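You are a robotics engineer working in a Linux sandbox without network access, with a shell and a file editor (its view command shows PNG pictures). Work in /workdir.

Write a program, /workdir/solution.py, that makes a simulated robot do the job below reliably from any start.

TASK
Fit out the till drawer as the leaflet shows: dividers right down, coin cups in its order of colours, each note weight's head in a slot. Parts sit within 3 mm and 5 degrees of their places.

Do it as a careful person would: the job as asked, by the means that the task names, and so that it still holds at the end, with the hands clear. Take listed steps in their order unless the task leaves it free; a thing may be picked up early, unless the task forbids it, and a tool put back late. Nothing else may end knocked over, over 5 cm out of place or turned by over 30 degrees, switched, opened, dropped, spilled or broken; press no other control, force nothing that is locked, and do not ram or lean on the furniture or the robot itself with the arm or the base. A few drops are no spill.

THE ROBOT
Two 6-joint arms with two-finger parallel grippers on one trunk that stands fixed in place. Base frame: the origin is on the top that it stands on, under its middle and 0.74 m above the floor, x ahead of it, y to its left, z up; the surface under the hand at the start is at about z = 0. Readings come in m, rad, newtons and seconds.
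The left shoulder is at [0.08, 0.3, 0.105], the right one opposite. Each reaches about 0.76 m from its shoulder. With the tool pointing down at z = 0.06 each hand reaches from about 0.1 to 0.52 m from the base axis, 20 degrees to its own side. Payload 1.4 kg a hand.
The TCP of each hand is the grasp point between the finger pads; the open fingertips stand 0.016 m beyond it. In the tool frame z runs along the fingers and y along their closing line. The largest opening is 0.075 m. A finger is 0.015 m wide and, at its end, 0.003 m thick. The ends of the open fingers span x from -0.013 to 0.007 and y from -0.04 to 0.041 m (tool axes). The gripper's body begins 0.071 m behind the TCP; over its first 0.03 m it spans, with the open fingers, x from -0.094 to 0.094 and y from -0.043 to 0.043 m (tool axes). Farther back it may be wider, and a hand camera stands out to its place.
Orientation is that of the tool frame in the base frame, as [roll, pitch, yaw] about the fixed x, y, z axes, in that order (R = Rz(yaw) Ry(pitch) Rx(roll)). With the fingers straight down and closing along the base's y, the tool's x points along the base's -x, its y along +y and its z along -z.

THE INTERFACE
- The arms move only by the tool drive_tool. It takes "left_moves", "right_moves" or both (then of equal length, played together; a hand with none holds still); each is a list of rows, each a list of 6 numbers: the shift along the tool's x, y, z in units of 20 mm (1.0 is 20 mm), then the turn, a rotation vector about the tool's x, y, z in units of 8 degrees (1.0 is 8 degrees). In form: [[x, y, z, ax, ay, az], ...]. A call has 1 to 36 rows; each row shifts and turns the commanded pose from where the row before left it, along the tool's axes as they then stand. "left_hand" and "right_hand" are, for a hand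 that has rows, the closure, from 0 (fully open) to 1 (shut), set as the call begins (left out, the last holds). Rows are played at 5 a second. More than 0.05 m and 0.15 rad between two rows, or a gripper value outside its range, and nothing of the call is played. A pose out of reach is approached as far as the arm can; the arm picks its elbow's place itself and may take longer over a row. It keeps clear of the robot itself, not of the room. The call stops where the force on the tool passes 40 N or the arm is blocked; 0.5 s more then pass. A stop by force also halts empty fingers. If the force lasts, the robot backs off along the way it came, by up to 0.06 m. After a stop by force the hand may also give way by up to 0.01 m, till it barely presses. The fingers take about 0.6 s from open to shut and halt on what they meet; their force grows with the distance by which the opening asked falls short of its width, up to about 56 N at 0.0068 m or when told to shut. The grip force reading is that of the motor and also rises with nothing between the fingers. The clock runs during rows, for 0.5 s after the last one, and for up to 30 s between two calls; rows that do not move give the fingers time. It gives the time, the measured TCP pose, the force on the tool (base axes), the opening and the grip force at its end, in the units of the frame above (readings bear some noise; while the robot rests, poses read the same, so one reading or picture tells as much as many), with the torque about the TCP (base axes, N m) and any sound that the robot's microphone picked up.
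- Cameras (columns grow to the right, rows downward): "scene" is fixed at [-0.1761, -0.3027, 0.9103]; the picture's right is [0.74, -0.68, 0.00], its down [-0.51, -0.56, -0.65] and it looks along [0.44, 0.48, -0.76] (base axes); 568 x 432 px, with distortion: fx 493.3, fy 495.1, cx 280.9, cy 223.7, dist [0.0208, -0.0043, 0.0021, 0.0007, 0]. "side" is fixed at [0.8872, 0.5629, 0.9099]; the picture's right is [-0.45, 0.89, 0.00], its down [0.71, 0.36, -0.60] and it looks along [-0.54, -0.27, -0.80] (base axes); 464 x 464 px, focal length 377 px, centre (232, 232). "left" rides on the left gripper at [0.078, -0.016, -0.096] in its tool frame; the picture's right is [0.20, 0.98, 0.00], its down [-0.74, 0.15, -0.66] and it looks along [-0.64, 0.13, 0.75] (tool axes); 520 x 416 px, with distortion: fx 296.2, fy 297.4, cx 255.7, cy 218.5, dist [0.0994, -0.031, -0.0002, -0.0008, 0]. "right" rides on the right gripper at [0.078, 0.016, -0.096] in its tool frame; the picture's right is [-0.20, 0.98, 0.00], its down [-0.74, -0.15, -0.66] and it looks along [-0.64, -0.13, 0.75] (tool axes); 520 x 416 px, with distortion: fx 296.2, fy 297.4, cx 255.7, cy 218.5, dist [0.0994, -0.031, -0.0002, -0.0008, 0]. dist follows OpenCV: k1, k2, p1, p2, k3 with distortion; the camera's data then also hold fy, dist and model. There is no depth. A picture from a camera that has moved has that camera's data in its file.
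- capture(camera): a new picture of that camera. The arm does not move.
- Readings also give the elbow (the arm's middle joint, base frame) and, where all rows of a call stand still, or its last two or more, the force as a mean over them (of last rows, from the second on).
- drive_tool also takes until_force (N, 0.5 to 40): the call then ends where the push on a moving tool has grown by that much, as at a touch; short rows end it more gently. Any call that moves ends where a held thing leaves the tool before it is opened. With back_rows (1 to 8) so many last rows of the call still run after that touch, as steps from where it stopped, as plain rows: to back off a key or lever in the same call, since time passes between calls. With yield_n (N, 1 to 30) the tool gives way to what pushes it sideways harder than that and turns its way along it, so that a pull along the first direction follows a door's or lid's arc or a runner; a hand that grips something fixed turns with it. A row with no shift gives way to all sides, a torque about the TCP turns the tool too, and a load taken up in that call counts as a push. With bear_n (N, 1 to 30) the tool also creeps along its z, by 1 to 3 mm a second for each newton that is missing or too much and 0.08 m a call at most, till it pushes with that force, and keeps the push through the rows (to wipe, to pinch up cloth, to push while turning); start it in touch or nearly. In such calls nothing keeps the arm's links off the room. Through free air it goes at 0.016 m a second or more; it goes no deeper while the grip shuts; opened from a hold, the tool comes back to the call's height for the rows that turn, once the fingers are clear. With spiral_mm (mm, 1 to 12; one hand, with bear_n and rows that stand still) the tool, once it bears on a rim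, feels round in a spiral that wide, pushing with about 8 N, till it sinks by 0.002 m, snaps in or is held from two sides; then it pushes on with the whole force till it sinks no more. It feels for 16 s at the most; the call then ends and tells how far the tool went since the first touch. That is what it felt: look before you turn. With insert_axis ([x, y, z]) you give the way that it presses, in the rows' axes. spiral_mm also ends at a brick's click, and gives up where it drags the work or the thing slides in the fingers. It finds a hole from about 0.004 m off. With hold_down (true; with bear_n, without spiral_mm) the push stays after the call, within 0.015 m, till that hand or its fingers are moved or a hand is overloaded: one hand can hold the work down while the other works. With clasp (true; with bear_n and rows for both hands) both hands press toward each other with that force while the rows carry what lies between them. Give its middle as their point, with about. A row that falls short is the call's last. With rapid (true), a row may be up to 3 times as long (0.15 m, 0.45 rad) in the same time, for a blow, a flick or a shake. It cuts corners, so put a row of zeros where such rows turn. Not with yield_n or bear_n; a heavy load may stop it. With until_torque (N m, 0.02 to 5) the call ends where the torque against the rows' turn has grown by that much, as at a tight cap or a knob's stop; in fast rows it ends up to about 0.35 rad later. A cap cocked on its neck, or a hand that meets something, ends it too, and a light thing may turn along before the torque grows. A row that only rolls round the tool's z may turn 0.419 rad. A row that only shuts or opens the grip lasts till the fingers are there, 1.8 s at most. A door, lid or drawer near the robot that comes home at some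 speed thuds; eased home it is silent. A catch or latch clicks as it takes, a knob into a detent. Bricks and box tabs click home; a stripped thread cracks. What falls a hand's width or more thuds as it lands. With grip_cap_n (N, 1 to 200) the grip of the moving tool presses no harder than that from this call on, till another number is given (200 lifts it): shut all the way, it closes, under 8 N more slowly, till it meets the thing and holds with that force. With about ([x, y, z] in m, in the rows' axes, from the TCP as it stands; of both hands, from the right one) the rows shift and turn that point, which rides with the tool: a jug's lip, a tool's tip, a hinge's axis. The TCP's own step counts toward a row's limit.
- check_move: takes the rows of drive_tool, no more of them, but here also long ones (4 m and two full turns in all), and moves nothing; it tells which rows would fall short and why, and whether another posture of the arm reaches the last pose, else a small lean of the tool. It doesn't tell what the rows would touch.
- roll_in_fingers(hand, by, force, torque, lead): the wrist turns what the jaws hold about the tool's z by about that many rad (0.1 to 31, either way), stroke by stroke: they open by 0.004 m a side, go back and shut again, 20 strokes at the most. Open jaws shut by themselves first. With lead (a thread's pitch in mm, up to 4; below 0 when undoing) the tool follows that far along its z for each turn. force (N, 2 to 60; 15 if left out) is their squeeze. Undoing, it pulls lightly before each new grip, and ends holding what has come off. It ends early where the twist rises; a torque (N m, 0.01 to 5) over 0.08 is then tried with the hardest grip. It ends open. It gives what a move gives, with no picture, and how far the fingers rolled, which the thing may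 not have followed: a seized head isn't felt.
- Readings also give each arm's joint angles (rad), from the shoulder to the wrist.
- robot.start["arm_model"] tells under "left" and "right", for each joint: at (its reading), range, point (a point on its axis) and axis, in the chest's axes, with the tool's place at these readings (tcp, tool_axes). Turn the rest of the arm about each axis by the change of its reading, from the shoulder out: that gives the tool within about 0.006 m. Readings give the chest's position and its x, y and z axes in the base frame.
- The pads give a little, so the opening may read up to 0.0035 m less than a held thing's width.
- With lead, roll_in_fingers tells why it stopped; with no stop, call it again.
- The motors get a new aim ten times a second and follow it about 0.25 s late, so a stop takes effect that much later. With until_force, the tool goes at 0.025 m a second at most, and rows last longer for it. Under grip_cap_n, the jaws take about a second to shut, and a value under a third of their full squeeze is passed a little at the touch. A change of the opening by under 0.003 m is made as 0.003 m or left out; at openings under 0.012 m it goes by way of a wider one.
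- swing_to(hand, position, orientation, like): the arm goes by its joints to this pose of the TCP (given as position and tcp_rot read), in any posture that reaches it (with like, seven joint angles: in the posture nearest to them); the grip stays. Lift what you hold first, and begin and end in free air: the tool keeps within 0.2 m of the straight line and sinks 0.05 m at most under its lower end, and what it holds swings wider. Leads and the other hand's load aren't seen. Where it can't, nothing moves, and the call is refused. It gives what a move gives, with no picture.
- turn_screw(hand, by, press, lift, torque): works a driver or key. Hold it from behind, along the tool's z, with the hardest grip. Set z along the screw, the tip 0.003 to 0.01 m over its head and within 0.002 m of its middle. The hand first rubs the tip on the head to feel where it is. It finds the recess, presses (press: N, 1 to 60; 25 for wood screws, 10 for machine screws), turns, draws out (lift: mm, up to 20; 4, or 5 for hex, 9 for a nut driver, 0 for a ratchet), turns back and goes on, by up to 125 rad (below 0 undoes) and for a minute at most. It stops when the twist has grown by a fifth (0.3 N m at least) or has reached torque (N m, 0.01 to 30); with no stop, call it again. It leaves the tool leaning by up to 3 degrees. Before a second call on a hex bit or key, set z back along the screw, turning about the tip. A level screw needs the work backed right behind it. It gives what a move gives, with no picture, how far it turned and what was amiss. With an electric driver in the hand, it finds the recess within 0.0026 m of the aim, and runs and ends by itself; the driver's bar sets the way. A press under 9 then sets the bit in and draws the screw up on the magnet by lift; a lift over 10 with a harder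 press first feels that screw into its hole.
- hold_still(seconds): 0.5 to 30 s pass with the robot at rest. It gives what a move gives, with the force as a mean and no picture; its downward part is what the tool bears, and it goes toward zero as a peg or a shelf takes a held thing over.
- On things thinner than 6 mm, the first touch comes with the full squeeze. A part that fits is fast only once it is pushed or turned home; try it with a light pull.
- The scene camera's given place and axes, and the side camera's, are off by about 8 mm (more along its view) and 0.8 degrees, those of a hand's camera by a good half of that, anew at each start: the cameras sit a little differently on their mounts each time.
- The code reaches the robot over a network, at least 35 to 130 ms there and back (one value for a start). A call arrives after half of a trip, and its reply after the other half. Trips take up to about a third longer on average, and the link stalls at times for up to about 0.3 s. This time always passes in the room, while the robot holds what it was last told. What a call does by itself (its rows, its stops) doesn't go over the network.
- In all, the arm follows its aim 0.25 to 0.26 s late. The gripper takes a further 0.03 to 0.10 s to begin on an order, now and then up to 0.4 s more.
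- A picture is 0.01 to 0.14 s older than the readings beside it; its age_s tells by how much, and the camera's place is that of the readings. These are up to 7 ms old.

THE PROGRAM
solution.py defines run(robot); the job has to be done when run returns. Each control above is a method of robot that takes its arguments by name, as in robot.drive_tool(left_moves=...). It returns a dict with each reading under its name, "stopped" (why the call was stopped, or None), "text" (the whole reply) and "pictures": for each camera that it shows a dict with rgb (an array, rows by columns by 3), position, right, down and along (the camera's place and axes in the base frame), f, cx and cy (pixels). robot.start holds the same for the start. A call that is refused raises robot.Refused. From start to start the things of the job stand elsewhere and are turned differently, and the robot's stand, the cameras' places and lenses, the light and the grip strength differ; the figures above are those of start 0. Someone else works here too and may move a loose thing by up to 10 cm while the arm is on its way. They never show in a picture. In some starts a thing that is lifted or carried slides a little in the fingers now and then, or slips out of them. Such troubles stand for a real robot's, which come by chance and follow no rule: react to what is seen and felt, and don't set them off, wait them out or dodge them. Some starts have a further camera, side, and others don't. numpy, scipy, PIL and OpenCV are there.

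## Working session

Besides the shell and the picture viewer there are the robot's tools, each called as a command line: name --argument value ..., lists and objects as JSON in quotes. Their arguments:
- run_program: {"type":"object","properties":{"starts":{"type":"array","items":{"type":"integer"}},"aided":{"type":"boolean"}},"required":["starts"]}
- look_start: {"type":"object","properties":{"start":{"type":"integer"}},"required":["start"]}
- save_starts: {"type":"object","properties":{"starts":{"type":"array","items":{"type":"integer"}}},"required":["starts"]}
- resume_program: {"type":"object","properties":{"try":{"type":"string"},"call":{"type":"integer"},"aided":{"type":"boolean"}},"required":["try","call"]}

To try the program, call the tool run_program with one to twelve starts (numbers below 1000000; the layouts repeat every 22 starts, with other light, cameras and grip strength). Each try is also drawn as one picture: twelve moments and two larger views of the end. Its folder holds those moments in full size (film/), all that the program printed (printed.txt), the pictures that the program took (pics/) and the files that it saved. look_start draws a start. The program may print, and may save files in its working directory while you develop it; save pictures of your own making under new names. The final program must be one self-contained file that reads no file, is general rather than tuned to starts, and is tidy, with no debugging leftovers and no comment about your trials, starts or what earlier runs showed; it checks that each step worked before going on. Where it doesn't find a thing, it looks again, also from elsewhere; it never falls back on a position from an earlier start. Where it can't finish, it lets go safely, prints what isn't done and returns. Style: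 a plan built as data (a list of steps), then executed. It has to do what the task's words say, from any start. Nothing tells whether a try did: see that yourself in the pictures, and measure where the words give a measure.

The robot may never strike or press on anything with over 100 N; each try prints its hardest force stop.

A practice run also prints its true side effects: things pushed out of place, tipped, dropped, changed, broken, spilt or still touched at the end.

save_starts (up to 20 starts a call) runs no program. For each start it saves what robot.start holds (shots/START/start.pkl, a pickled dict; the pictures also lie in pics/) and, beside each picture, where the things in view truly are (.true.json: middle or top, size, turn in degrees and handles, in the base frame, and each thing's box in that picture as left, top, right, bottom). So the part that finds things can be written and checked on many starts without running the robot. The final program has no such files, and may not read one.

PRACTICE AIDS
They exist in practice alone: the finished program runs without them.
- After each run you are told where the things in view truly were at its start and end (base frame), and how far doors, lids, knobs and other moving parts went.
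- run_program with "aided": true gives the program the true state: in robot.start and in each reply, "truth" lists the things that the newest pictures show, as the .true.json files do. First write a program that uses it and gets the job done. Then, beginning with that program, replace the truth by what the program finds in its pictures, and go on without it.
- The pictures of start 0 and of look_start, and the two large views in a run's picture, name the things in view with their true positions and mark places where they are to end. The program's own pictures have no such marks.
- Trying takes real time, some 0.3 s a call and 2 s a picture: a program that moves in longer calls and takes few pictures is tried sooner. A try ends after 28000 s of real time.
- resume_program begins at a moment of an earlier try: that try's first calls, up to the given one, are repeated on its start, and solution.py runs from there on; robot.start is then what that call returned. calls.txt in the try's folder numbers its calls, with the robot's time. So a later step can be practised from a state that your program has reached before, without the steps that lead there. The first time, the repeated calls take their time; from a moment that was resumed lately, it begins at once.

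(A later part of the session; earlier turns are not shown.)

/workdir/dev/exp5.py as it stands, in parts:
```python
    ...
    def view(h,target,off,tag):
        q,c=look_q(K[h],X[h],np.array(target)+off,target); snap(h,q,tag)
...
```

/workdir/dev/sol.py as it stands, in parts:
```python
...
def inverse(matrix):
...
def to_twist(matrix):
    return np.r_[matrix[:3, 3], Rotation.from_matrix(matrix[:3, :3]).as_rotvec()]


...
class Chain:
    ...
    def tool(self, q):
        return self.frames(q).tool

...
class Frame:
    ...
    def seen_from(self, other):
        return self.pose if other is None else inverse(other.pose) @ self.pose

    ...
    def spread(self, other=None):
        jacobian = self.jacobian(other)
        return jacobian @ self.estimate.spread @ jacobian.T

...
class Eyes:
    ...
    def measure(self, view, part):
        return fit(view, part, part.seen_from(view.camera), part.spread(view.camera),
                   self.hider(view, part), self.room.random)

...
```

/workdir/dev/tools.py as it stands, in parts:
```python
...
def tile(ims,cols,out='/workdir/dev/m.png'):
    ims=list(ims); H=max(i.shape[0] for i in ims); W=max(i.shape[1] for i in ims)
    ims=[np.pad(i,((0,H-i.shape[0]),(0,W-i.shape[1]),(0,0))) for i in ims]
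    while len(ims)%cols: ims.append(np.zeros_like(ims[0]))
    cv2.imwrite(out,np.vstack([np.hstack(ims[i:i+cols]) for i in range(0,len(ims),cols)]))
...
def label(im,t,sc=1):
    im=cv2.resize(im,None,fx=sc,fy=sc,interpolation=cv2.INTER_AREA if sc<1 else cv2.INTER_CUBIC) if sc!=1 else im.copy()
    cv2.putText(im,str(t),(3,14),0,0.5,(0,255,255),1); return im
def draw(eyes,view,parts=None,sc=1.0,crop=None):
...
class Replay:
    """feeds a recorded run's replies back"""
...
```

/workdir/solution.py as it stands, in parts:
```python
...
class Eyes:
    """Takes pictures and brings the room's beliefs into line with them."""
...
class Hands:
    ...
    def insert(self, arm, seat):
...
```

```bash
cd /workdir && cat src/j_scout.py src/k_hands.py dev/rec.py dev/inst.py dev/exp9.py dev/tools.py
```

```text
# ---------------------------------------------------------------- finding the things

SURE, LIKELY, FAINT = 0.6, 0.48, 0.3                     # qualities of a find
BEARINGS = (0.7, 0.27, -0.16, -0.59, -1.02, -1.45, -1.88)


def raised(bearing):
    """A posture high over the table with the camera looking down."""
    return np.array([bearing, -0.35, 1.62, 1.45, 1.25, 1.72])


class Scout:
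    """Moves the hand cameras about to find things and to check on them."""

    def __init__(self, room, eyes):
        self.room, self.eyes = room, eyes
        self.hints = []

    def park(self, arm):
        if np.abs(arm.tool.posture - raised(-1.02)).max() > 0.2:
            self.room.travel(arm, raised(-1.02), None if arm.held else 0)

    def missing(self):
        return [part for part in self.room.parts if not part.known and not isinstance(part.parent, Part)]

    def scan(self, name, enough):
        """Takes a picture and seeks all missing things in it.  Doubtful finds are kept as hints."""
        view = self.eyes.take(name)
        self.eyes.track(view)
        failed = set()
        for part in self.missing():
            if part.name not in failed:
                found = self.eyes.search(view, part, enough)
                if not part.known:
                    failed.add(part.name)
                    if found.quality > FAINT:
                        self.hints.append((found, part.name))

    def sweep(self):
        """Swings each hand camera over its side of the table, then asks the fixed cameras."""
        for arm in self.room.arms.values():
            self.park(arm)
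        for arm in self.room.arms.values():
            for bearing in BEARINGS:
                self.room.travel(arm, raised(bearing))
                self.scan(arm.hand, SURE)
            self.park(arm)
        for name in self.eyes.cameras:
            if name not in HANDS:
                self.scan(name, SURE + 0.06)

    def follow_hints(self):
        hints, self.hints = sorted(self.hints, key=lambda hint: -hint[0].quality)[:12], []
        for found, name in hints:
            part = next((part for part in self.missing() if part.name == name), None)
            if part is not None:
                part.put(found.pose, sigmas_of([15, 15, 1], [0.3, 0.3, 8]))
                if not self.room.has_space_for(part) or not self.inspect(part, anew=True):
                    part.forget()

    def comb(self, wanted):
        """Looks over the table patch by patch, from close by, till the wanted things are found."""
        for x, y in itertools.product((0.6, 0.4, 0.2), (0, 0.25, -0.25, 0.5, -0.5)):
            if all(part.known for part in wanted):
                return
            patch = np.array(list(itertools.product((x - 0.1, x + 0.1), (y - 0.12, y + 0.12), (0, 0.1))))
            for arm in itertools.islice(self.views_of(patch, (0.3, 0.55)), 1):
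                self.scan(arm.hand, SURE)
            self.follow_hints()

    def find(self, wanted):
        """Makes sure that it is known where these things are."""
        for seek in (self.sweep, lambda: self.comb(wanted)):
            if not all(part.known for part in wanted):
                seek()
                self.follow_hints()
                self.room.surveyed = self.room.leaflet.known
        for part in wanted:
            if not part.known:
                raise Trouble(f"the {part.name} was not found")

    def views_of(self, points, distances, subject=None):
        """Brings a free hand's camera to one good view of the points after another."""
        arms = sorted(self.room.arms.values(), key=lambda arm: np.linalg.norm(arm.chain.base - points.mean(0)))
        for arm in (arm for arm in arms if arm.held is None):
            self.park(self.room.other(arm))
            for posture in self.room.vantages(arm, points, distances, subject)[::12]:
                try:
                    self.room.travel(arm, posture, 0)
                except Trouble:
                    continue
                yield arm

    def inspect(self, part, anew=False):
        """Looks at a thing from close by and seeks it there if it is not in its place.  Tells whether it is seen."""
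        distances = (0.27, 0.55) if part.shape.radius > 0.1 else (0.19, 0.4)
        for arm in itertools.islice(self.views_of(carry(part.pose, part.shape.corners), distances, part), 2):
            view = self.eyes.take(arm.hand)
            if is_good(self.eyes.track(view)[part]) and not anew or self.eyes.search(view, part, LIKELY).quality >= LIKELY:
                if self.eyes.is_turned_round(view, part):
                    part.shift(HALF_TURN)
                    part.loosen(sigmas_of([3, 3, 0], [0, 0, 3]))
                    self.eyes.track(view)
                return True
        return False

    def read_leaflet(self):
        """The colours of the cups in the leaflet's plan, from left to right."""
        leaflet = self.room.leaflet
        spots = np.array(PLAN_CUPS)[:, None] + [(x * MM, 0, z * MM) for x in (-8, -5, 5, 8) for z in (-5, 0, 5)]
        matches = np.zeros((4, 4))
        for arm in self.views_of(carry(leaflet.pose, leaflet.shape.boxes[1].T), (0.25, 0.5), leaflet):
            view = self.eyes.take(arm.hand)
            seen = is_good(self.eyes.track(view)[leaflet])
            pixels = view.project(carry(leaflet.seen_from(view.camera), spots))
            if seen and view.inside(pixels).all():
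                matches += [sample(view.paint(colour), pixels).mean(1) for colour in CUP_COLOURS]
                ranked = sorted((matches[order, range(4)].sum(), order) for order in itertools.permutations(range(4)))
                if ranked[-1][0] > ranked[-2][0] + 0.4:
                    return [CUP_COLOURS[i] for i in ranked[-1][1]]
        raise Trouble("the leaflet could not be read")


# ---------------------------------------------------------------- taking, fitting in and letting go

# A stage on the way into a seat: the pose to go to, against the seat; the points of the thing that
# must get below a height; and the shifts and turns, for each metre of reach, by which to feel for the gap.
Stage = namedtuple("Stage", "pose probes below sweeps")
SLOW, BRISK = 2 * MM, 8 * MM         # how far the tool goes in a row
RIM_OVER = RIM - FLOOR


def divider_stages(half):
    """One end goes into its groove first, then the other, then the whole divider slides down."""
    ends = np.array([(half, 0, 0), (-half, 0, 0)])
    tilt = (0, 10 * MM / half, 0)
    aside, along, round_end = (0, 1, 0, 0, 0, 0), (0.6, 0, 0, 0, 0, 0), (0, 0.5, 0, 0, 0, -0.5 / half)
    return [Stage(pose((-MM, 0, RIM_OVER + 15 * MM), tilt), ends, np.inf, []),
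            Stage(pose((-MM, 0, RIM_OVER + 3 * MM), tilt), ends[:1], RIM_OVER - 2.5 * MM, [aside]),
            Stage(pose((0, 0, RIM_OVER - 8 * MM)), ends, RIM_OVER - 2.5 * MM, [round_end]),
            Stage(pose((0, 0, 16 * MM)), ends, 20 * MM, [along]),
            Stage(pose((0, 0, -MM)), ends, 3 * MM, [along])]


def cup_stages():
    corners = CUP.corners[::2]
    sweeps = [(0.6, 0, 0, 0, 0, 0), (0, 0.6, 0, 0, 0, 0), (0, 0, 0, 0, 0, 8)]
    return [Stage(pose((0, 0, RIM_OVER + 6 * MM)), corners, np.inf, []),
            Stage(pose((0, 0, DIVIDER_HEIGHT - 7 * MM)), corners, DIVIDER_HEIGHT - 3 * MM, sweeps),
            Stage(pose((0, 0, 2 * MM)), corners, 6 * MM, sweeps)]


def weight_stages():
    head = np.array([(0, 52 * MM, 0)])
    sweeps = [(0.6, 0, 0, 0, 0, 0), (0, 0.6, 0, 0, 0, 0)]
    return [Stage(pose((0, 0, RIM_OVER + 6 * MM)), head, np.inf, []),
            Stage(pose((0, 0, RIM_OVER - 7 * MM)), head, RIM_OVER - 3 * MM, sweeps),
            Stage(pose((0, 0, 0)), head, 3 * MM, sweeps)]


STAGES = {LONG: divider_stages(169 * MM), SHORT: divider_stages(116 * MM), CUP: cup_stages(), WEIGHT: weight_stages()}


class Hands:
    """Works with one hand while the other one's camera watches."""

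    def __init__(self, room, eyes, scout):
        self.room, self.eyes, self.scout = room, eyes, scout

    def look(self, *arms):
        """Brings the beliefs up to date with these hands' cameras.  Gives the things that were seen."""
        return {part for arm in arms for part, found in self.eyes.track(self.eyes.take(arm.hand)).items() if is_good(found)}

    def allow_slide(self, arm, share):
        """The held thing may have slid between the pads, and a round one may have spun."""
        spin = 4 if len(arm.held.shape.posts) else 0.15
        arm.held.loosen(share * sigmas_of([4, 0.1, 4], [0.15, 4, spin]), arm.grip.spot)

    def pick(self, leg):
        arm, part, grip = leg.arm, leg.part, leg.grip
        self.scout.park(self.room.other(arm))
        self.room.travel(arm, arm.chain.solve(lifted(part.pose @ grip.pose, RISE)), grip.opening)
        for height in (32 * MM, 0):
            if part not in self.look(arm):
                raise Trouble(f"the {part.name} is not where it was")
            arm.glide([lifted(part.pose @ grip.pose, height)], BRISK / 2)
        arm.set_fingers(0)
        if abs(arm.opening + 1.5 * MM - grip.width) > 3 * MM:
            raise Trouble(f"the fingers did not get the {part.name}")
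        spin = 0 if len(part.shape.posts) else 1
        part.attach(arm.tool)
        part.loosen(sigmas_of([1, 6, 1], [4, 1, 3 + 3 * spin]), grip.spot)
        part.expect(inverse(grip.pose), sigmas_of([50, 0.2, 50], [0.3, 30, 0.3 if spin else 30]), grip.spot)
        arm.held, arm.grip = part, grip
        arm.glide([lifted(arm.tool.pose, height) for height in (20 * MM, RISE)], BRISK)

    def tool_for(self, arm, place):
        return place @ inverse(arm.held.local)

    def watch(self, arm, place):
        """Brings the other hand's camera to see the held thing at this place, keeping out of the way."""
        watcher, part = self.room.other(arm), arm.held
        down = arm.chain.solve(self.tool_for(arm, place))
        avoid = [np.concatenate(both) for both in zip(self.room.body(arm), self.room.body(arm, down))]
        points = carry(lifted(place, 0.03 + RIM_OVER / 2), part.balls(np.eye(4))[0])
        for posture in self.room.vantages(watcher, points, (0.2, 0.55), None, avoid)[::10]:
            try:
                return self.room.travel(watcher, posture)
            except Trouble:
                pass

    def place_of(self, arm, seat):
        """The held thing's pose against its seat."""
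        return inverse(seat) @ arm.held.seen_from(self.room.drawer)

    def lower(self, arm, seat, stage, pace):
        arm.glide([self.tool_for(arm, self.room.drawer.pose @ seat @ stage.pose)], pace)

    def feel(self, arm, seat, stage, reach):
        """Sweeps the held thing to and fro while it bears lightly on the rim."""
        place = self.room.drawer.pose @ seat @ stage.pose
        arm.glide([self.tool_for(arm, place @ from_twist(np.multiply(sweep, reach * side)))
                   for sweep in stage.sweeps for side in (1, -1, 0)], SLOW)

    def check(self, arm, share=0.15):
        self.allow_slide(arm, share)
        arm.tool.strain()
        self.room.drawer.loosen(sigmas_of([0.5, 0.5, 0], [0, 0, 0.15]))
        return self.look(self.room.other(arm), arm)

    def insert(self, arm, seat):
        hover, *stages = STAGES[arm.held.shape]
        drawer = self.room.drawer
        self.room.travel(arm, arm.chain.solve(self.tool_for(arm, lifted(drawer.pose @ seat, RISE + 5 * MM))))
        self.watch(arm, drawer.pose @ seat)
        self.check(arm, 1)
        for _ in range(2):
            self.lower(arm, seat, hover, BRISK / 2)
            self.check(arm)
        for stage in stages:
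            self.lower(arm, seat, stage, BRISK / 2)
            for reach in (0, 4 * MM, 7 * MM, 10 * MM):
                if reach:
                    self.feel(arm, seat, stage, reach)
                self.check(arm)
                if carry(self.place_of(arm, seat), stage.probes)[:, 2].max() < stage.below:
                    break
            else:
                raise Trouble(f"the {arm.held.name} did not go in")

    def set_down(self, arm, place):
        self.room.travel(arm, arm.chain.solve(self.tool_for(arm, lifted(place, RISE))))
        self.watch(arm, place)
        self.check(arm, 1)
        for height in (8 * MM, -1.5 * MM):
            arm.glide([self.tool_for(arm, lifted(place, height))], BRISK / 2)
            self.check(arm)

    def let_go(self, arm, parent, floor):
        """Opens the fingers and rises.  The thing is then taken to stand on this floor of the parent."""
        part, grip = arm.held, arm.grip
        arm.set_fingers(min(grip.width + 14 * MM, FULL_OPENING))
        part.attach(parent)
        part.loosen(sigmas_of([1, 1, 5], [3, 3, 1]))
        part.expect(flat_pose(*part.local[:2, 3], yaw_of(part.local), floor), sigmas_of([50, 50, 1], [1, 1, 30]))
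        arm.held = arm.grip = None
        arm.glide([lifted(arm.tool.pose, height) for height in (25 * MM, RISE - 10 * MM)], BRISK)


# ---- dev: recorder and truth helpers
import pickle
class Rec:
    def __init__(s,robot): s.robot=robot; s.start=robot.start; s.Refused=robot.Refused; s.log=[]; s.truth=robot.start.get('truth'); s.tag=''
    def __getattr__(s,name):
        f=getattr(s.robot,name)
        def call(**k):
            r=f(**k); e={a:b for a,b in r.items() if a!='pictures'}
            e['pictures']={c:{**p,'rgb':cv2.imencode('.png',p['rgb'],[cv2.IMWRITE_PNG_COMPRESSION,1])[1]} for c,p in r.get('pictures',{}).items()}
            s.log.append(dict(call=name,args=k,reply=e,tag=s.tag))
            if r.get('truth'): s.truth=r['truth']
            return r
        return call
    def save(s): pickle.dump((s.start,s.log),open('log.pkl','wb'))
def true_pose(t):
    T=flat_pose(*t['centre'][:2],t['yaw']*DEG,t['foot_top_z'][0])
    return T@flat_pose(0,0.013) if t['name']=='till drawer' else T
SHAPES={'till drawer':DRAWER,'divider rack':RACK,'long divider':LONG,'short divider':SHORT,'coin cup':CUP,'note weight':WEIGHT,'till drawer leaflet':Shape([(-210,210,-97,97,0,265)],spacing=50)}
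def truth_for(room,things):
    """true poses for each part (lists of alternatives)"""
    out={}
    for p in room.parts:
        nm={'drawer':'till drawer','rack':'divider rack','leaflet':'till drawer leaflet'}.get(p.name,'coin cup' if 'cup' in p.name else p.name)
        out[p]=[true_pose(t)@(flat_pose(0,-0.097)@LEAFLET_LEAN if p.name=='leaflet' else np.eye(4)) for t in things if t['name']==nm]
    return out
def off_by(p,T,Ts):
    best=None
    for U in Ts:
        for F in [U]+([U@flat_pose(0,0,np.pi)] if 'cup' in p.name or 'long' in p.name else []):
            d=to_twist(inverse(F)@T); d=np.r_[d[:3]*1e3,d[3:]/DEG]
            if best is None or np.abs(d[:3]).sum()+np.abs(d[3:]).sum()*0.2<np.abs(best[:3]).sum()+np.abs(best[3:]).sum()*0.2: best=d
    return best
_dbg=[]
def dbg(*a):
    if not _dbg: _dbg.append(open('dbg.txt','w'))
    print(*a,file=_dbg[0],flush=True)

import time
def f1(x): return '['+' '.join(f'{v:.1f}' for v in np.ravel(x))+']'
def things_of(R):
    seen={}
    for r in [R.start]+[e['reply'] for e in R.log]:
        for x in r.get('truth') or []: seen[(x['name'],*np.round(x['centre'],2))]=x
    return list(seen.values())
def wrapm(obj,name,before=None,after=None):
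    f=getattr(obj,name)
    def g(*a,**k):
        if before: before(*a,**k)
        r=f(*a,**k)
        if after: after(r,*a,**k)
        return r
    setattr(obj,name,g)
def instrument(R,room,eyes,scout,hands):
    S={'seat':None,'fits':[]}
    wrapm(eyes,'track',after=lambda r,v: S['fits'].append(' '.join(f"{p.name[:2]}{f.score:.2f}/{f.share:.1f}" for p,f in r.items() if p is room.drawer or p is S.get('part'))))
    def pk(leg): S['part']=leg.part; dbg(f"#{len(R.log)} PICK {leg.part.name} {leg.arm.hand} cost {leg.cost:.1f} final {leg.final} spot {f1(leg.grip.spot[:3,3]*1e3)} lean {np.arcsin((inverse(leg.grip.spot)@leg.grip.pose)[2,0])/DEG:.0f}")
    def tw(T): d=to_twist(T); return f1(d[:3]*1e3)+f1(d[3:]/DEG)
    for a in room.arms.values():
        def sf(o,a=a,**k):
            if o==0 and S.get('leg'): dbg('   at grip',tw(inverse(S['leg'].part.pose@S['leg'].grip.pose)@a.tool.pose),S['fits'][-2:])
        wrapm(a,'set_fingers',sf,lambda r,o,a=a,**k: dbg(f'   opening {a.opening*1e3:.1f}'))
    wrapm(hands,'pick',lambda leg:(pk(leg),S.update(leg=leg,seat=None)))
    wrapm(hands,'insert',lambda arm,seat:S.update(seat=seat))
    for n in ('lower','feel'): wrapm(hands,n,lambda arm,seat,stage,x,n=n: S.update(what=f"{n}{[s is stage for s in STAGES[arm.held.shape]].index(True)}"+(f'/{x*1e3:.0f}' if n=='feel' else ''),stage=stage))
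    def chk(r,arm,*a):
        if S['seat'] is None: dbg(f"#{len(R.log)}",tw(arm.held.pose),S['fits'][-2:]); return
        T=hands.place_of(arm,S['seat']); P=STAGES[arm.held.shape][0].probes; d=(carry(T,P)-P)*1e3
        F=[e['reply'] for e in R.log if e['call']=='drive_tool'][-1][arm.hand+'_ft_force']
        dbg(f"#{len(R.log)} {S.pop('what','')}",f1(d[0])+f1(d[-1]) if len(P)>1 else f1(d[0]),'rot',f1(to_twist(T)[3:]/DEG),'hand',tw(inverse(arm.grip.spot)@inverse(arm.grip.pose@arm.held.local)@arm.grip.spot),'F',f1(F),*S['fits'][-2:])
    wrapm(hands,'check',after=chk)
    return S

def run(robot):
    R=Rec(robot); room=Room(R); eyes=Eyes(R,room); scout=Scout(room,eyes); hands=Hands(room,eyes,scout); P=Planner(room); t=time.time()
    S=instrument(R,room,eyes,scout,hands)
    try:
        scout.find(room.parts); order=scout.read_leaflet(); dbg(order,len(R.log),time.time()-t)
        scout.inspect(room.drawer); scout.inspect(room.rack)
        for stage in ([(room.dividers[0],[LONG_SEAT])],[(d,SHORT_SEATS) for d in room.dividers[1:]],[(room.cups[c],[s]) for c,s in zip(order,CUP_SEATS)],[(w,WEIGHT_SEATS) for w in room.weights]):
            taken=[]
            while stage:
                legs=[P.next_leg(p,[room.drawer.pose@s@f for s in seats if not any(np.allclose(s[:3,3],u) for u in taken) for f in ([np.eye(4),HALF_TURN] if p.shape in (LONG,CUP) else [np.eye(4)])]) for p,seats in stage]
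                leg=min([l for l in legs if l],key=lambda l:l.cost); seat=inverse(room.drawer.pose)@leg.place
                if leg.part.shape is WEIGHT and not getattr(leg.part,'ok',0): leg.part.ok=1; dbg('inspect',scout.inspect(leg.part)); continue
                hands.pick(leg)
                if leg.final:
                    hands.insert(leg.arm,seat); hands.let_go(leg.arm,room.drawer,FLOOR); hands.look(room.other(leg.arm),leg.arm)
                    d=to_twist(inverse(seat)@leg.part.local); dbg('   SEATED',f1(d[:3]*1e3),f1(d[3:]/DEG),S['fits'][-2:],f'{time.time()-t:.0f}s')
                    taken.append(seat[:3,3]); stage=[j for j in stage if j[0] is not leg.part]
                else:
                    hands.set_down(leg.arm,leg.place); hands.let_go(leg.arm,None,0); hands.look(room.other(leg.arm),leg.arm)
                scout.park(room.other(leg.arm))
    except Trouble as e: dbg('TROUBLE',e)
    finally: R.start['all']=things_of(R); R.save()
import sys, pickle, glob, json, time
sys.path.insert(0,'/workdir/dev')
import numpy as np, cv2
np.set_printoptions(precision=3,suppress=True,linewidth=180)
def tile(ims,cols,out='/workdir/dev/m.png'):
    ims=list(ims); H=max(i.shape[0] for i in ims); W=max(i.shape[1] for i in ims)
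    ims=[np.pad(i,((0,H-i.shape[0]),(0,W-i.shape[1]),(0,0))) for i in ims]
    while len(ims)%cols: ims.append(np.zeros_like(ims[0]))
    cv2.imwrite(out,np.vstack([np.hstack(ims[i:i+cols]) for i in range(0,len(ims),cols)]))
def start(s): return pickle.load(open(f'/workdir/shots/{s}/start.pkl','rb'))
def truth(s):
    out={}
    for f in glob.glob(f'/workdir/shots/{s}/pics/*.true.json'):
        for t in json.load(open(f))['things']: out[(t['name'],*t['centre'])]=t
    return list(out.values())
def load(run):
    st,log=pickle.load(open(glob.glob(f'/workdir/runs/{run}*/log.pkl')[0],'rb'))
    for e in log:
        for p in e['reply']['pictures'].values(): p['rgb']=cv2.imdecode(p['rgb'],1)
    return st,log
def pics(log): return [(i,c,p) for i,e in enumerate(log) for c,p in e['reply']['pictures'].items()]
def label(im,t,sc=1):
    im=cv2.resize(im,None,fx=sc,fy=sc,interpolation=cv2.INTER_AREA if sc<1 else cv2.INTER_CUBIC) if sc!=1 else im.copy()
    cv2.putText(im,str(t),(3,14),0,0.5,(0,255,255),1); return im
def draw(eyes,view,parts=None,sc=1.0,crop=None):
    import sol
    im=cv2.resize((view.image[:,:,::-1]*255).astype(np.uint8),None,fx=sc,fy=sc,interpolation=cv2.INTER_CUBIC)
    for p in parts or eyes.room.parts:
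        if not p.known: continue
        L=sol.outline(view,p.shape,p.seen_from(view.camera),eyes.hider(view,p))
        for q,w in zip(L.pixels,L.inward): cv2.circle(im,tuple(np.round(((q+.5)*sc-.5)*8).astype(int)),5,(0,255,0) if w else (255,0,255),-1,cv2.LINE_AA,3)
    if crop: x,y,w,h=[int(c*sc) for c in crop]; im=im[y:y+h,x:x+w]
    return im
RUNS=['010_start46']+[f'011_start{s}' for s in (66,47,48,53,54,58,60,62,64,65)]
class End(BaseException): pass
class Replay:
    """feeds a recorded run's replies back"""
    class Refused(Exception): pass
    def __init__(s,run,upto=None): s.start,s.log=load(run); s.i=0; s.upto=upto or len(s.log)
    def __getattr__(s,name):
        def call(**k):
            if s.i>=s.upto: raise End
            e=s.log[s.i]; s.i+=1
            if e['call']!=name: print('diverged at',s.i,name,e['call']); raise End
            if e['reply'].get('refused'): raise s.Refused(e['reply']['refused'])
            return e['reply']
        return call
```

```bash
cd /workdir && cat runs/016_start0/dbg.txt; ls runs/016_start0 runs/016_start0/pics runs/016_start0/film; cat runs/016_start0/calls.txt | tail -50
```

```text
['red', 'yellow', 'blue', 'white'] 38 66.99583625793457
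#42 PICK long divider left cost 2.7 final True spot [-22.0 0.0 33.0] lean -32
   at grip [1.6 -0.3 -0.7][0.1 0.2 0.3] ['dr0.00/0.0 lo0.68/0.4', 'dr0.00/0.0 lo0.67/0.5']
   opening 5.0
#54  [-0.8 0.8 73.5][-0.8 -0.2 75.9] rot [0.3 0.4 0.2] hand [-1.9 -0.1 -0.7][0.1 0.3 -0.1] F [2.7 0.6 0.9] dr0.46/0.6 lo0.15/0.6 dr0.71/0.5 lo0.65/0.4
#57 lower0 [-3.1 0.7 54.9][-2.4 3.2 76.1] rot [0.3 3.6 -0.4] hand [-2.0 -0.1 -0.5][0.1 0.1 -0.1] F [3.9 -1.8 0.2] dr0.46/0.6 lo0.19/0.8 dr0.71/0.5 lo0.66/0.4
#60 lower0 [-1.4 2.6 53.5][-0.7 -0.5 74.9] rot [0.4 3.6 0.5] hand [-2.1 -0.2 -0.4][0.2 0.0 -0.1] F [-3.2 1.2 -2.7] dr0.46/0.6 lo0.20/0.7 dr0.71/0.4 lo0.65/0.4
#63 lower1 [-0.0 3.9 50.1][0.3 4.4 65.7] rot [0.6 2.6 -0.1] hand [-2.9 -0.2 -0.3][0.1 0.8 -0.2] F [1.6 -3.5 4.3] dr0.47/0.6 lo0.16/0.8 dr0.71/0.4 lo0.67/0.4
#66 feel1/4 [0.3 3.7 49.8][0.5 5.6 60.8] rot [0.8 1.9 -0.3] hand [-3.3 -0.2 0.1][0.1 1.9 -0.2] F [2.4 -4.1 2.6] dr0.47/0.6 lo0.16/0.8 dr0.71/0.4 lo0.66/0.4
#69 feel1/7 [-0.7 3.9 47.8][-0.4 3.9 61.7] rot [0.7 2.4 -0.0] hand [-2.8 -0.2 0.5][0.1 2.6 -0.2] F [3.5 -0.2 1.4] dr0.47/0.6 lo0.16/0.8 dr0.70/0.4 lo0.66/0.4
#72 lower2 [-0.8 4.0 47.5][-0.8 3.5 49.6] rot [0.8 0.4 0.1] hand [-2.6 -0.2 0.6][0.1 2.7 -0.2] F [-0.9 0.0 8.5] dr0.49/0.6 lo0.18/0.8 dr0.70/0.4 lo0.69/0.4
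#75 feel2/4 [-0.9 3.1 47.9][-0.9 3.5 49.4] rot [-0.1 0.3 -0.1] hand [-2.6 -0.2 0.4][0.1 2.7 -0.2] F [1.5 -3.6 6.4] dr0.49/0.6 lo0.17/0.8 dr0.70/0.4 lo0.65/0.4
#78 lower3 [1.2 1.3 25.3][1.2 3.4 26.5] rot [0.6 0.2 -0.4] hand [-2.6 -0.2 0.4][0.1 2.7 -0.2] F [-0.1 -3.0 13.6] dr0.49/0.6 lo0.20/0.8 dr0.68/0.4 lo0.18/0.4
#81 feel3/4 [1.8 1.4 26.1][1.8 3.0 25.8] rot [0.0 -0.0 -0.3] hand [-2.6 -0.2 0.4][0.1 2.7 -0.2] F [0.9 -2.6 9.5] dr0.49/0.6 lo0.11/0.8 dr0.68/0.4 lo0.20/0.4
#84 feel3/7 [2.2 1.3 26.6][2.2 2.4 25.6] rot [-0.7 -0.2 -0.2] hand [-2.6 -0.2 0.4][0.1 2.7 -0.2] F [0.4 -1.9 9.4] dr0.49/0.6 lo0.20/0.8 dr0.68/0.4 lo0.18/0.4
#87 feel3/10 [5.6 1.0 30.3][5.7 2.6 22.2] rot [-0.3 -1.4 -0.3] hand [-2.6 -0.2 0.4][0.1 2.7 -0.2] F [0.4 -3.3 9.7] dr0.49/0.6 lo0.17/0.8 dr0.67/0.4 lo0.20/0.4
TROUBLE the long divider did not go in
runs/016_start0:
calls.txt
dbg.txt
film
film.png
log.pkl
pics
printed.txt
solution.py

runs/016_start0/film:
00_0s.png
01_16s.png
02_37s.png
03_59s.png
04_71s.png
05_77s.png
06_89s.png
07_107s.png
08_122s.png
09_149s.png
10_166s.png
11_179s.png

runs/016_start0/pics:
000_left.json
000_left.png
000_right.json
000_right.png
000_scene.json
000_scene.png
000_side.json
000_side.png
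008_left.json
008_left.png
011_left.json
011_left.png
013_left.json
013_left.png
016_left.json
016_left.png
018_left.json
018_left.png
021_left.json
021_left.png
023_left.json
023_left.png
027_right.json
027_right.png
030_right.json
030_right.png
032_right.json
032_right.png
035_right.json
035_right.png
037_right.json
037_right.png
040_right.json
040_right.png
042_right.json
042_right.png
045_scene.json
045_scene.png
046_side.json
046_side.png
049_left.json
049_left.png
052_left.json
052_left.png
054_left.json
054_left.png
057_left.json
057_left.png
059_left.json
059_left.png
070_right.json
070_right.png
071_left.json
071_left.png
073_right.json
073_right.png
074_left.json
074_left.png
076_right.json
076_right.png
077_left.json
077_left.png
080_right.json
080_right.png
081_left.json
081_left.png
083_right.json
083_right.png
084_left.json
084_left.png
087_right.json
087_right.png
088_left.json
088_left.png
090_right.json
090_right.png
091_left.json
091_left.png
094_right.json
094_right.png
095_left.json
095_left.png
097_right.json
097_right.png
098_left.json
098_left.png
101_right.json
101_right.png
102_left.json
102_left.png
104_right.json
104_right.png
105_left.json
105_left.png
108_right.json
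108_right.png
109_left.json
109_left.png
38 83.4 s capture
39 88.8 s drive_tool
40 89.0 s capture
41 92.7 s drive_tool
42 92.8 s capture
43 99.2 s drive_tool
44 99.3 s capture
45 103.8 s drive_tool
46 104.0 s capture
47 107.5 s drive_tool
48 109.3 s drive_tool
49 113.3 s drive_tool
50 121.7 s drive_tool
51 123.7 s drive_tool
52 130.6 s drive_tool
53 130.7 s capture
54 131.1 s capture
55 134.0 s drive_tool
56 134.1 s capture
57 134.5 s capture
58 136.2 s drive_tool
59 136.3 s capture
60 136.6 s capture
61 138.9 s drive_tool
62 139.0 s capture
63 139.4 s capture
64 143.2 s drive_tool
65 143.3 s capture
66 143.7 s capture
67 149.1 s drive_tool
68 149.3 s capture
69 149.7 s capture
70 152.3 s drive_tool
71 152.4 s capture
72 152.8 s capture
73 157.2 s drive_tool
74 157.3 s capture
75 157.7 s capture
76 161.3 s drive_tool
77 161.4 s capture
78 161.8 s capture
79 166.0 s drive_tool
80 166.1 s capture
81 166.5 s capture
82 171.5 s drive_tool
83 171.6 s capture
84 172.0 s capture
85 178.0 s drive_tool
86 178.2 s capture
87 178.6 s capture
```

```bash
cd /workdir && cat > dev/rp.py <<'EOF'
"""replay a run with the run's own solution and keep drawn views: rp.py RUN idx..."""
import sys; sys.path.insert(0,'/workdir/dev')
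from tools import *
import importlib.util,os
def load_sol(run):
    d=glob.glob(f'/workdir/runs/{run}*')[0]
    spec=importlib.util.spec_from_file_location('sol',d+'/solution.py'); m=importlib.util.module_from_spec(spec); sys.modules['sol']=m; spec.loader.exec_module(m); return m
if __name__=='__main__':
    run=sys.argv[1]; idx=[int(a) for a in sys.argv[2:]]
    sol=load_sol(run); R=Replay(run,max(idx)+1); os.chdir('/tmp'); ims=[]
    tr=sol.Eyes.track
    def track(self,view):
        r=tr(self,view)
        if R.i-1 in idx: ims.append(label(draw(self,view,sc=1.5),R.i-1))
        return r
    sol.Eyes.track=track
    try: sol.run(R)
    except End: pass
    tile(ims,2)
EOF
python dev/rp.py 016 58 59 76 77 2>&1 | tail -5
```

```text
(no output)
```

View /workdir/dev/m.png

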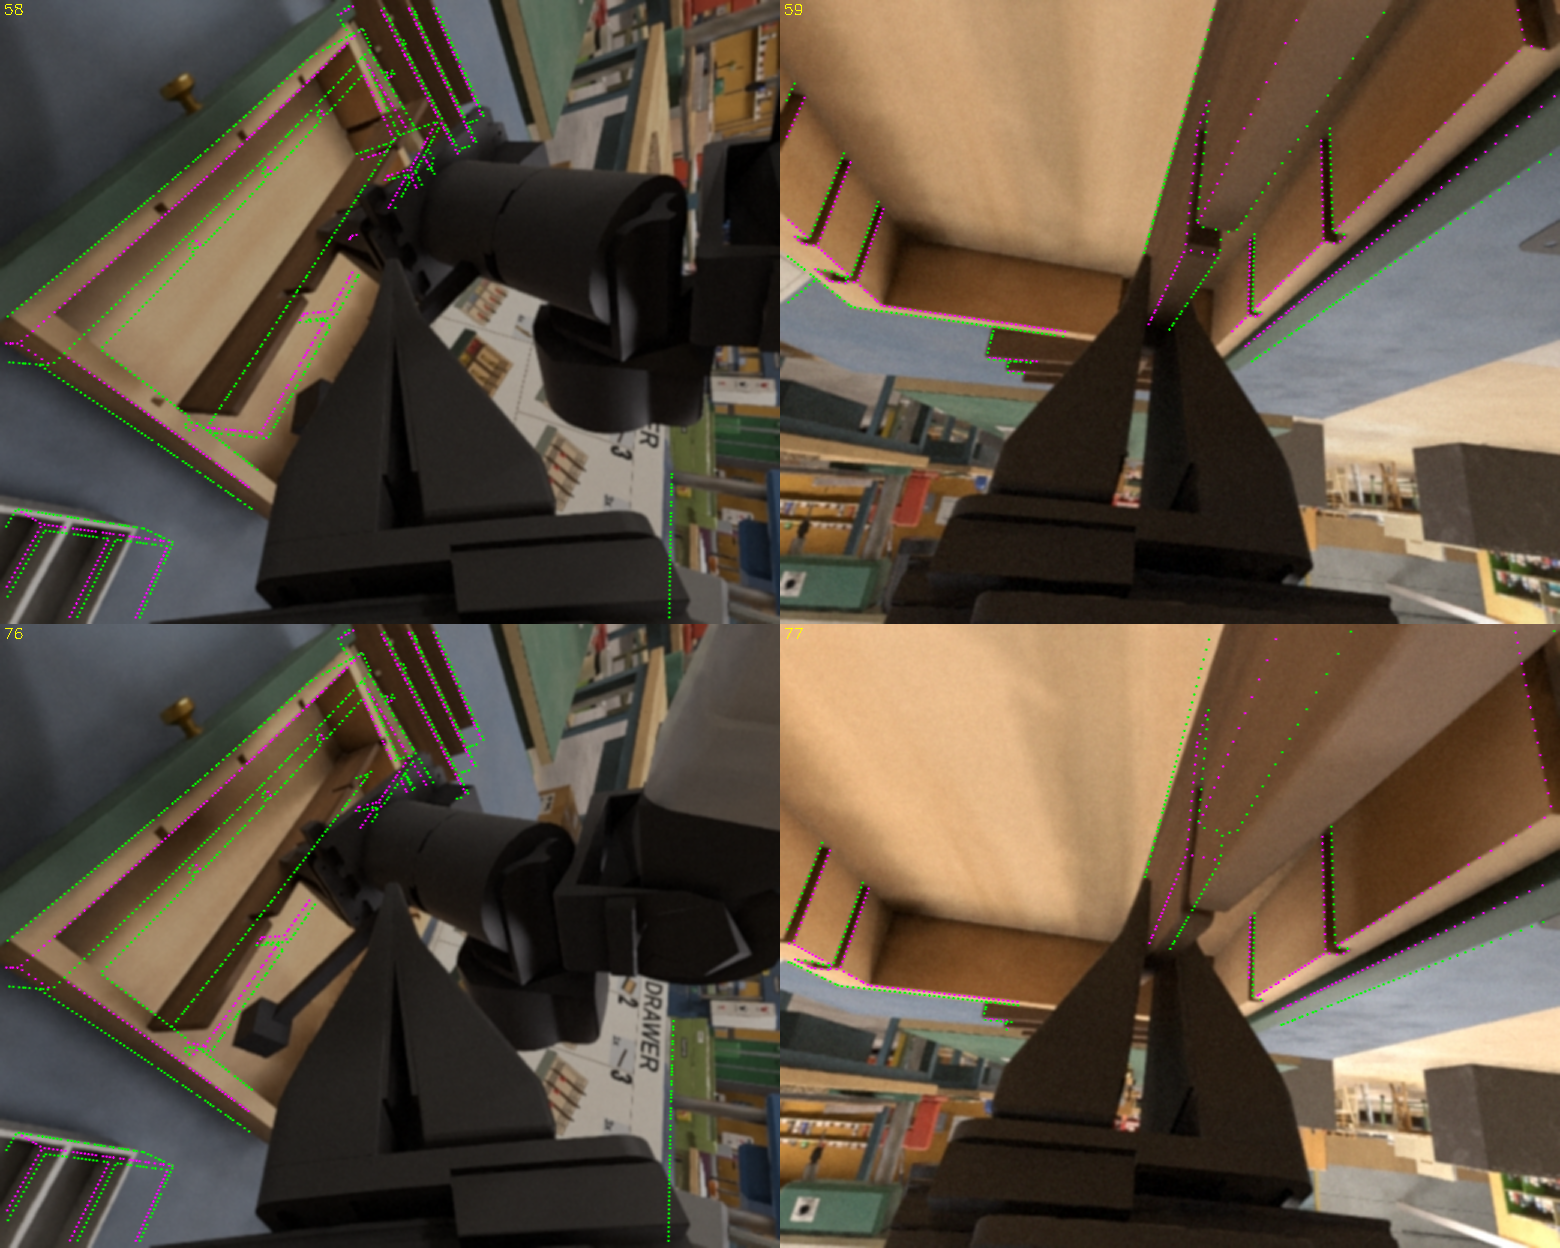

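```bash
cd /workdir && cat > dev/t.py <<'EOF'
import sys; sys.path.insert(0,'/workdir/dev')
from rp import *
run='016'; sol=load_sol(run); R=Replay(run,54); os.chdir('/tmp'); ims=[]
tr=sol.Eyes.track
def track(self,view):
    if R.i-1==52:
        ims.append(label(draw(self,view,sc=1.5),'prior'))
        d=self.room.drawer
        print('sd',np.sqrt(np.diag(d.spread(view.camera)))*[1e3,1e3,1e3,57,57,57])
        p0=d.seen_from(view.camera)
        for k in range(6):
            f=self.measure(view,d); print(f.score,f.length,f.weakest,sol.to_twist(sol.inverse(p0)@f.pose)*[1e3,1e3,1e3,57,57,57])
        a=self.room.arms['right']; print(a.tool.read,a.tool.errors)
    r=tr(self,view)
    if R.i-1==52: ims.append(label(draw(self,view,sc=1.5),'post'))
    return r
sol.Eyes.track=track
try: sol.run(R)
except End: pass
tile(ims,2)
EOF
python dev/t.py
```

```text
sd [4.993 5.26  9.26  0.506 0.742 0.417]
0.4566530541616002 1806 0.36636144762697753 [-3.555 -4.414 -3.27  -1.356 -0.654 -0.352]
0.45649832298788656 1806 0.3664932858717606 [-3.55  -4.414 -3.263 -1.357 -0.655 -0.354]
0.45676965849158885 1806 0.36708629572264845 [-3.554 -4.414 -3.269 -1.357 -0.655 -0.354]
0.44454837360085514 1821 0.3413162484108408 [-2.645 -5.487  4.981 -1.113 -0.301 -0.289]
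0.4448615921197934 1821 0.3413866329410356 [-2.639 -5.49   4.996 -1.113 -0.304 -0.29 ]
0.4564161103683393 1806 0.36614788143314814 [-3.553 -4.412 -3.267 -1.357 -0.654 -0.354]
[0.977 0.118 1.736 0.182 1.124 1.59 ] [[ 0.067  0.013 -0.025  0.002  0.052  0.06 ]
 [ 0.     0.001  0.006  0.006  0.004  0.004]
 [ 0.    -0.    -0.    -0.    -0.    -0.   ]]
```

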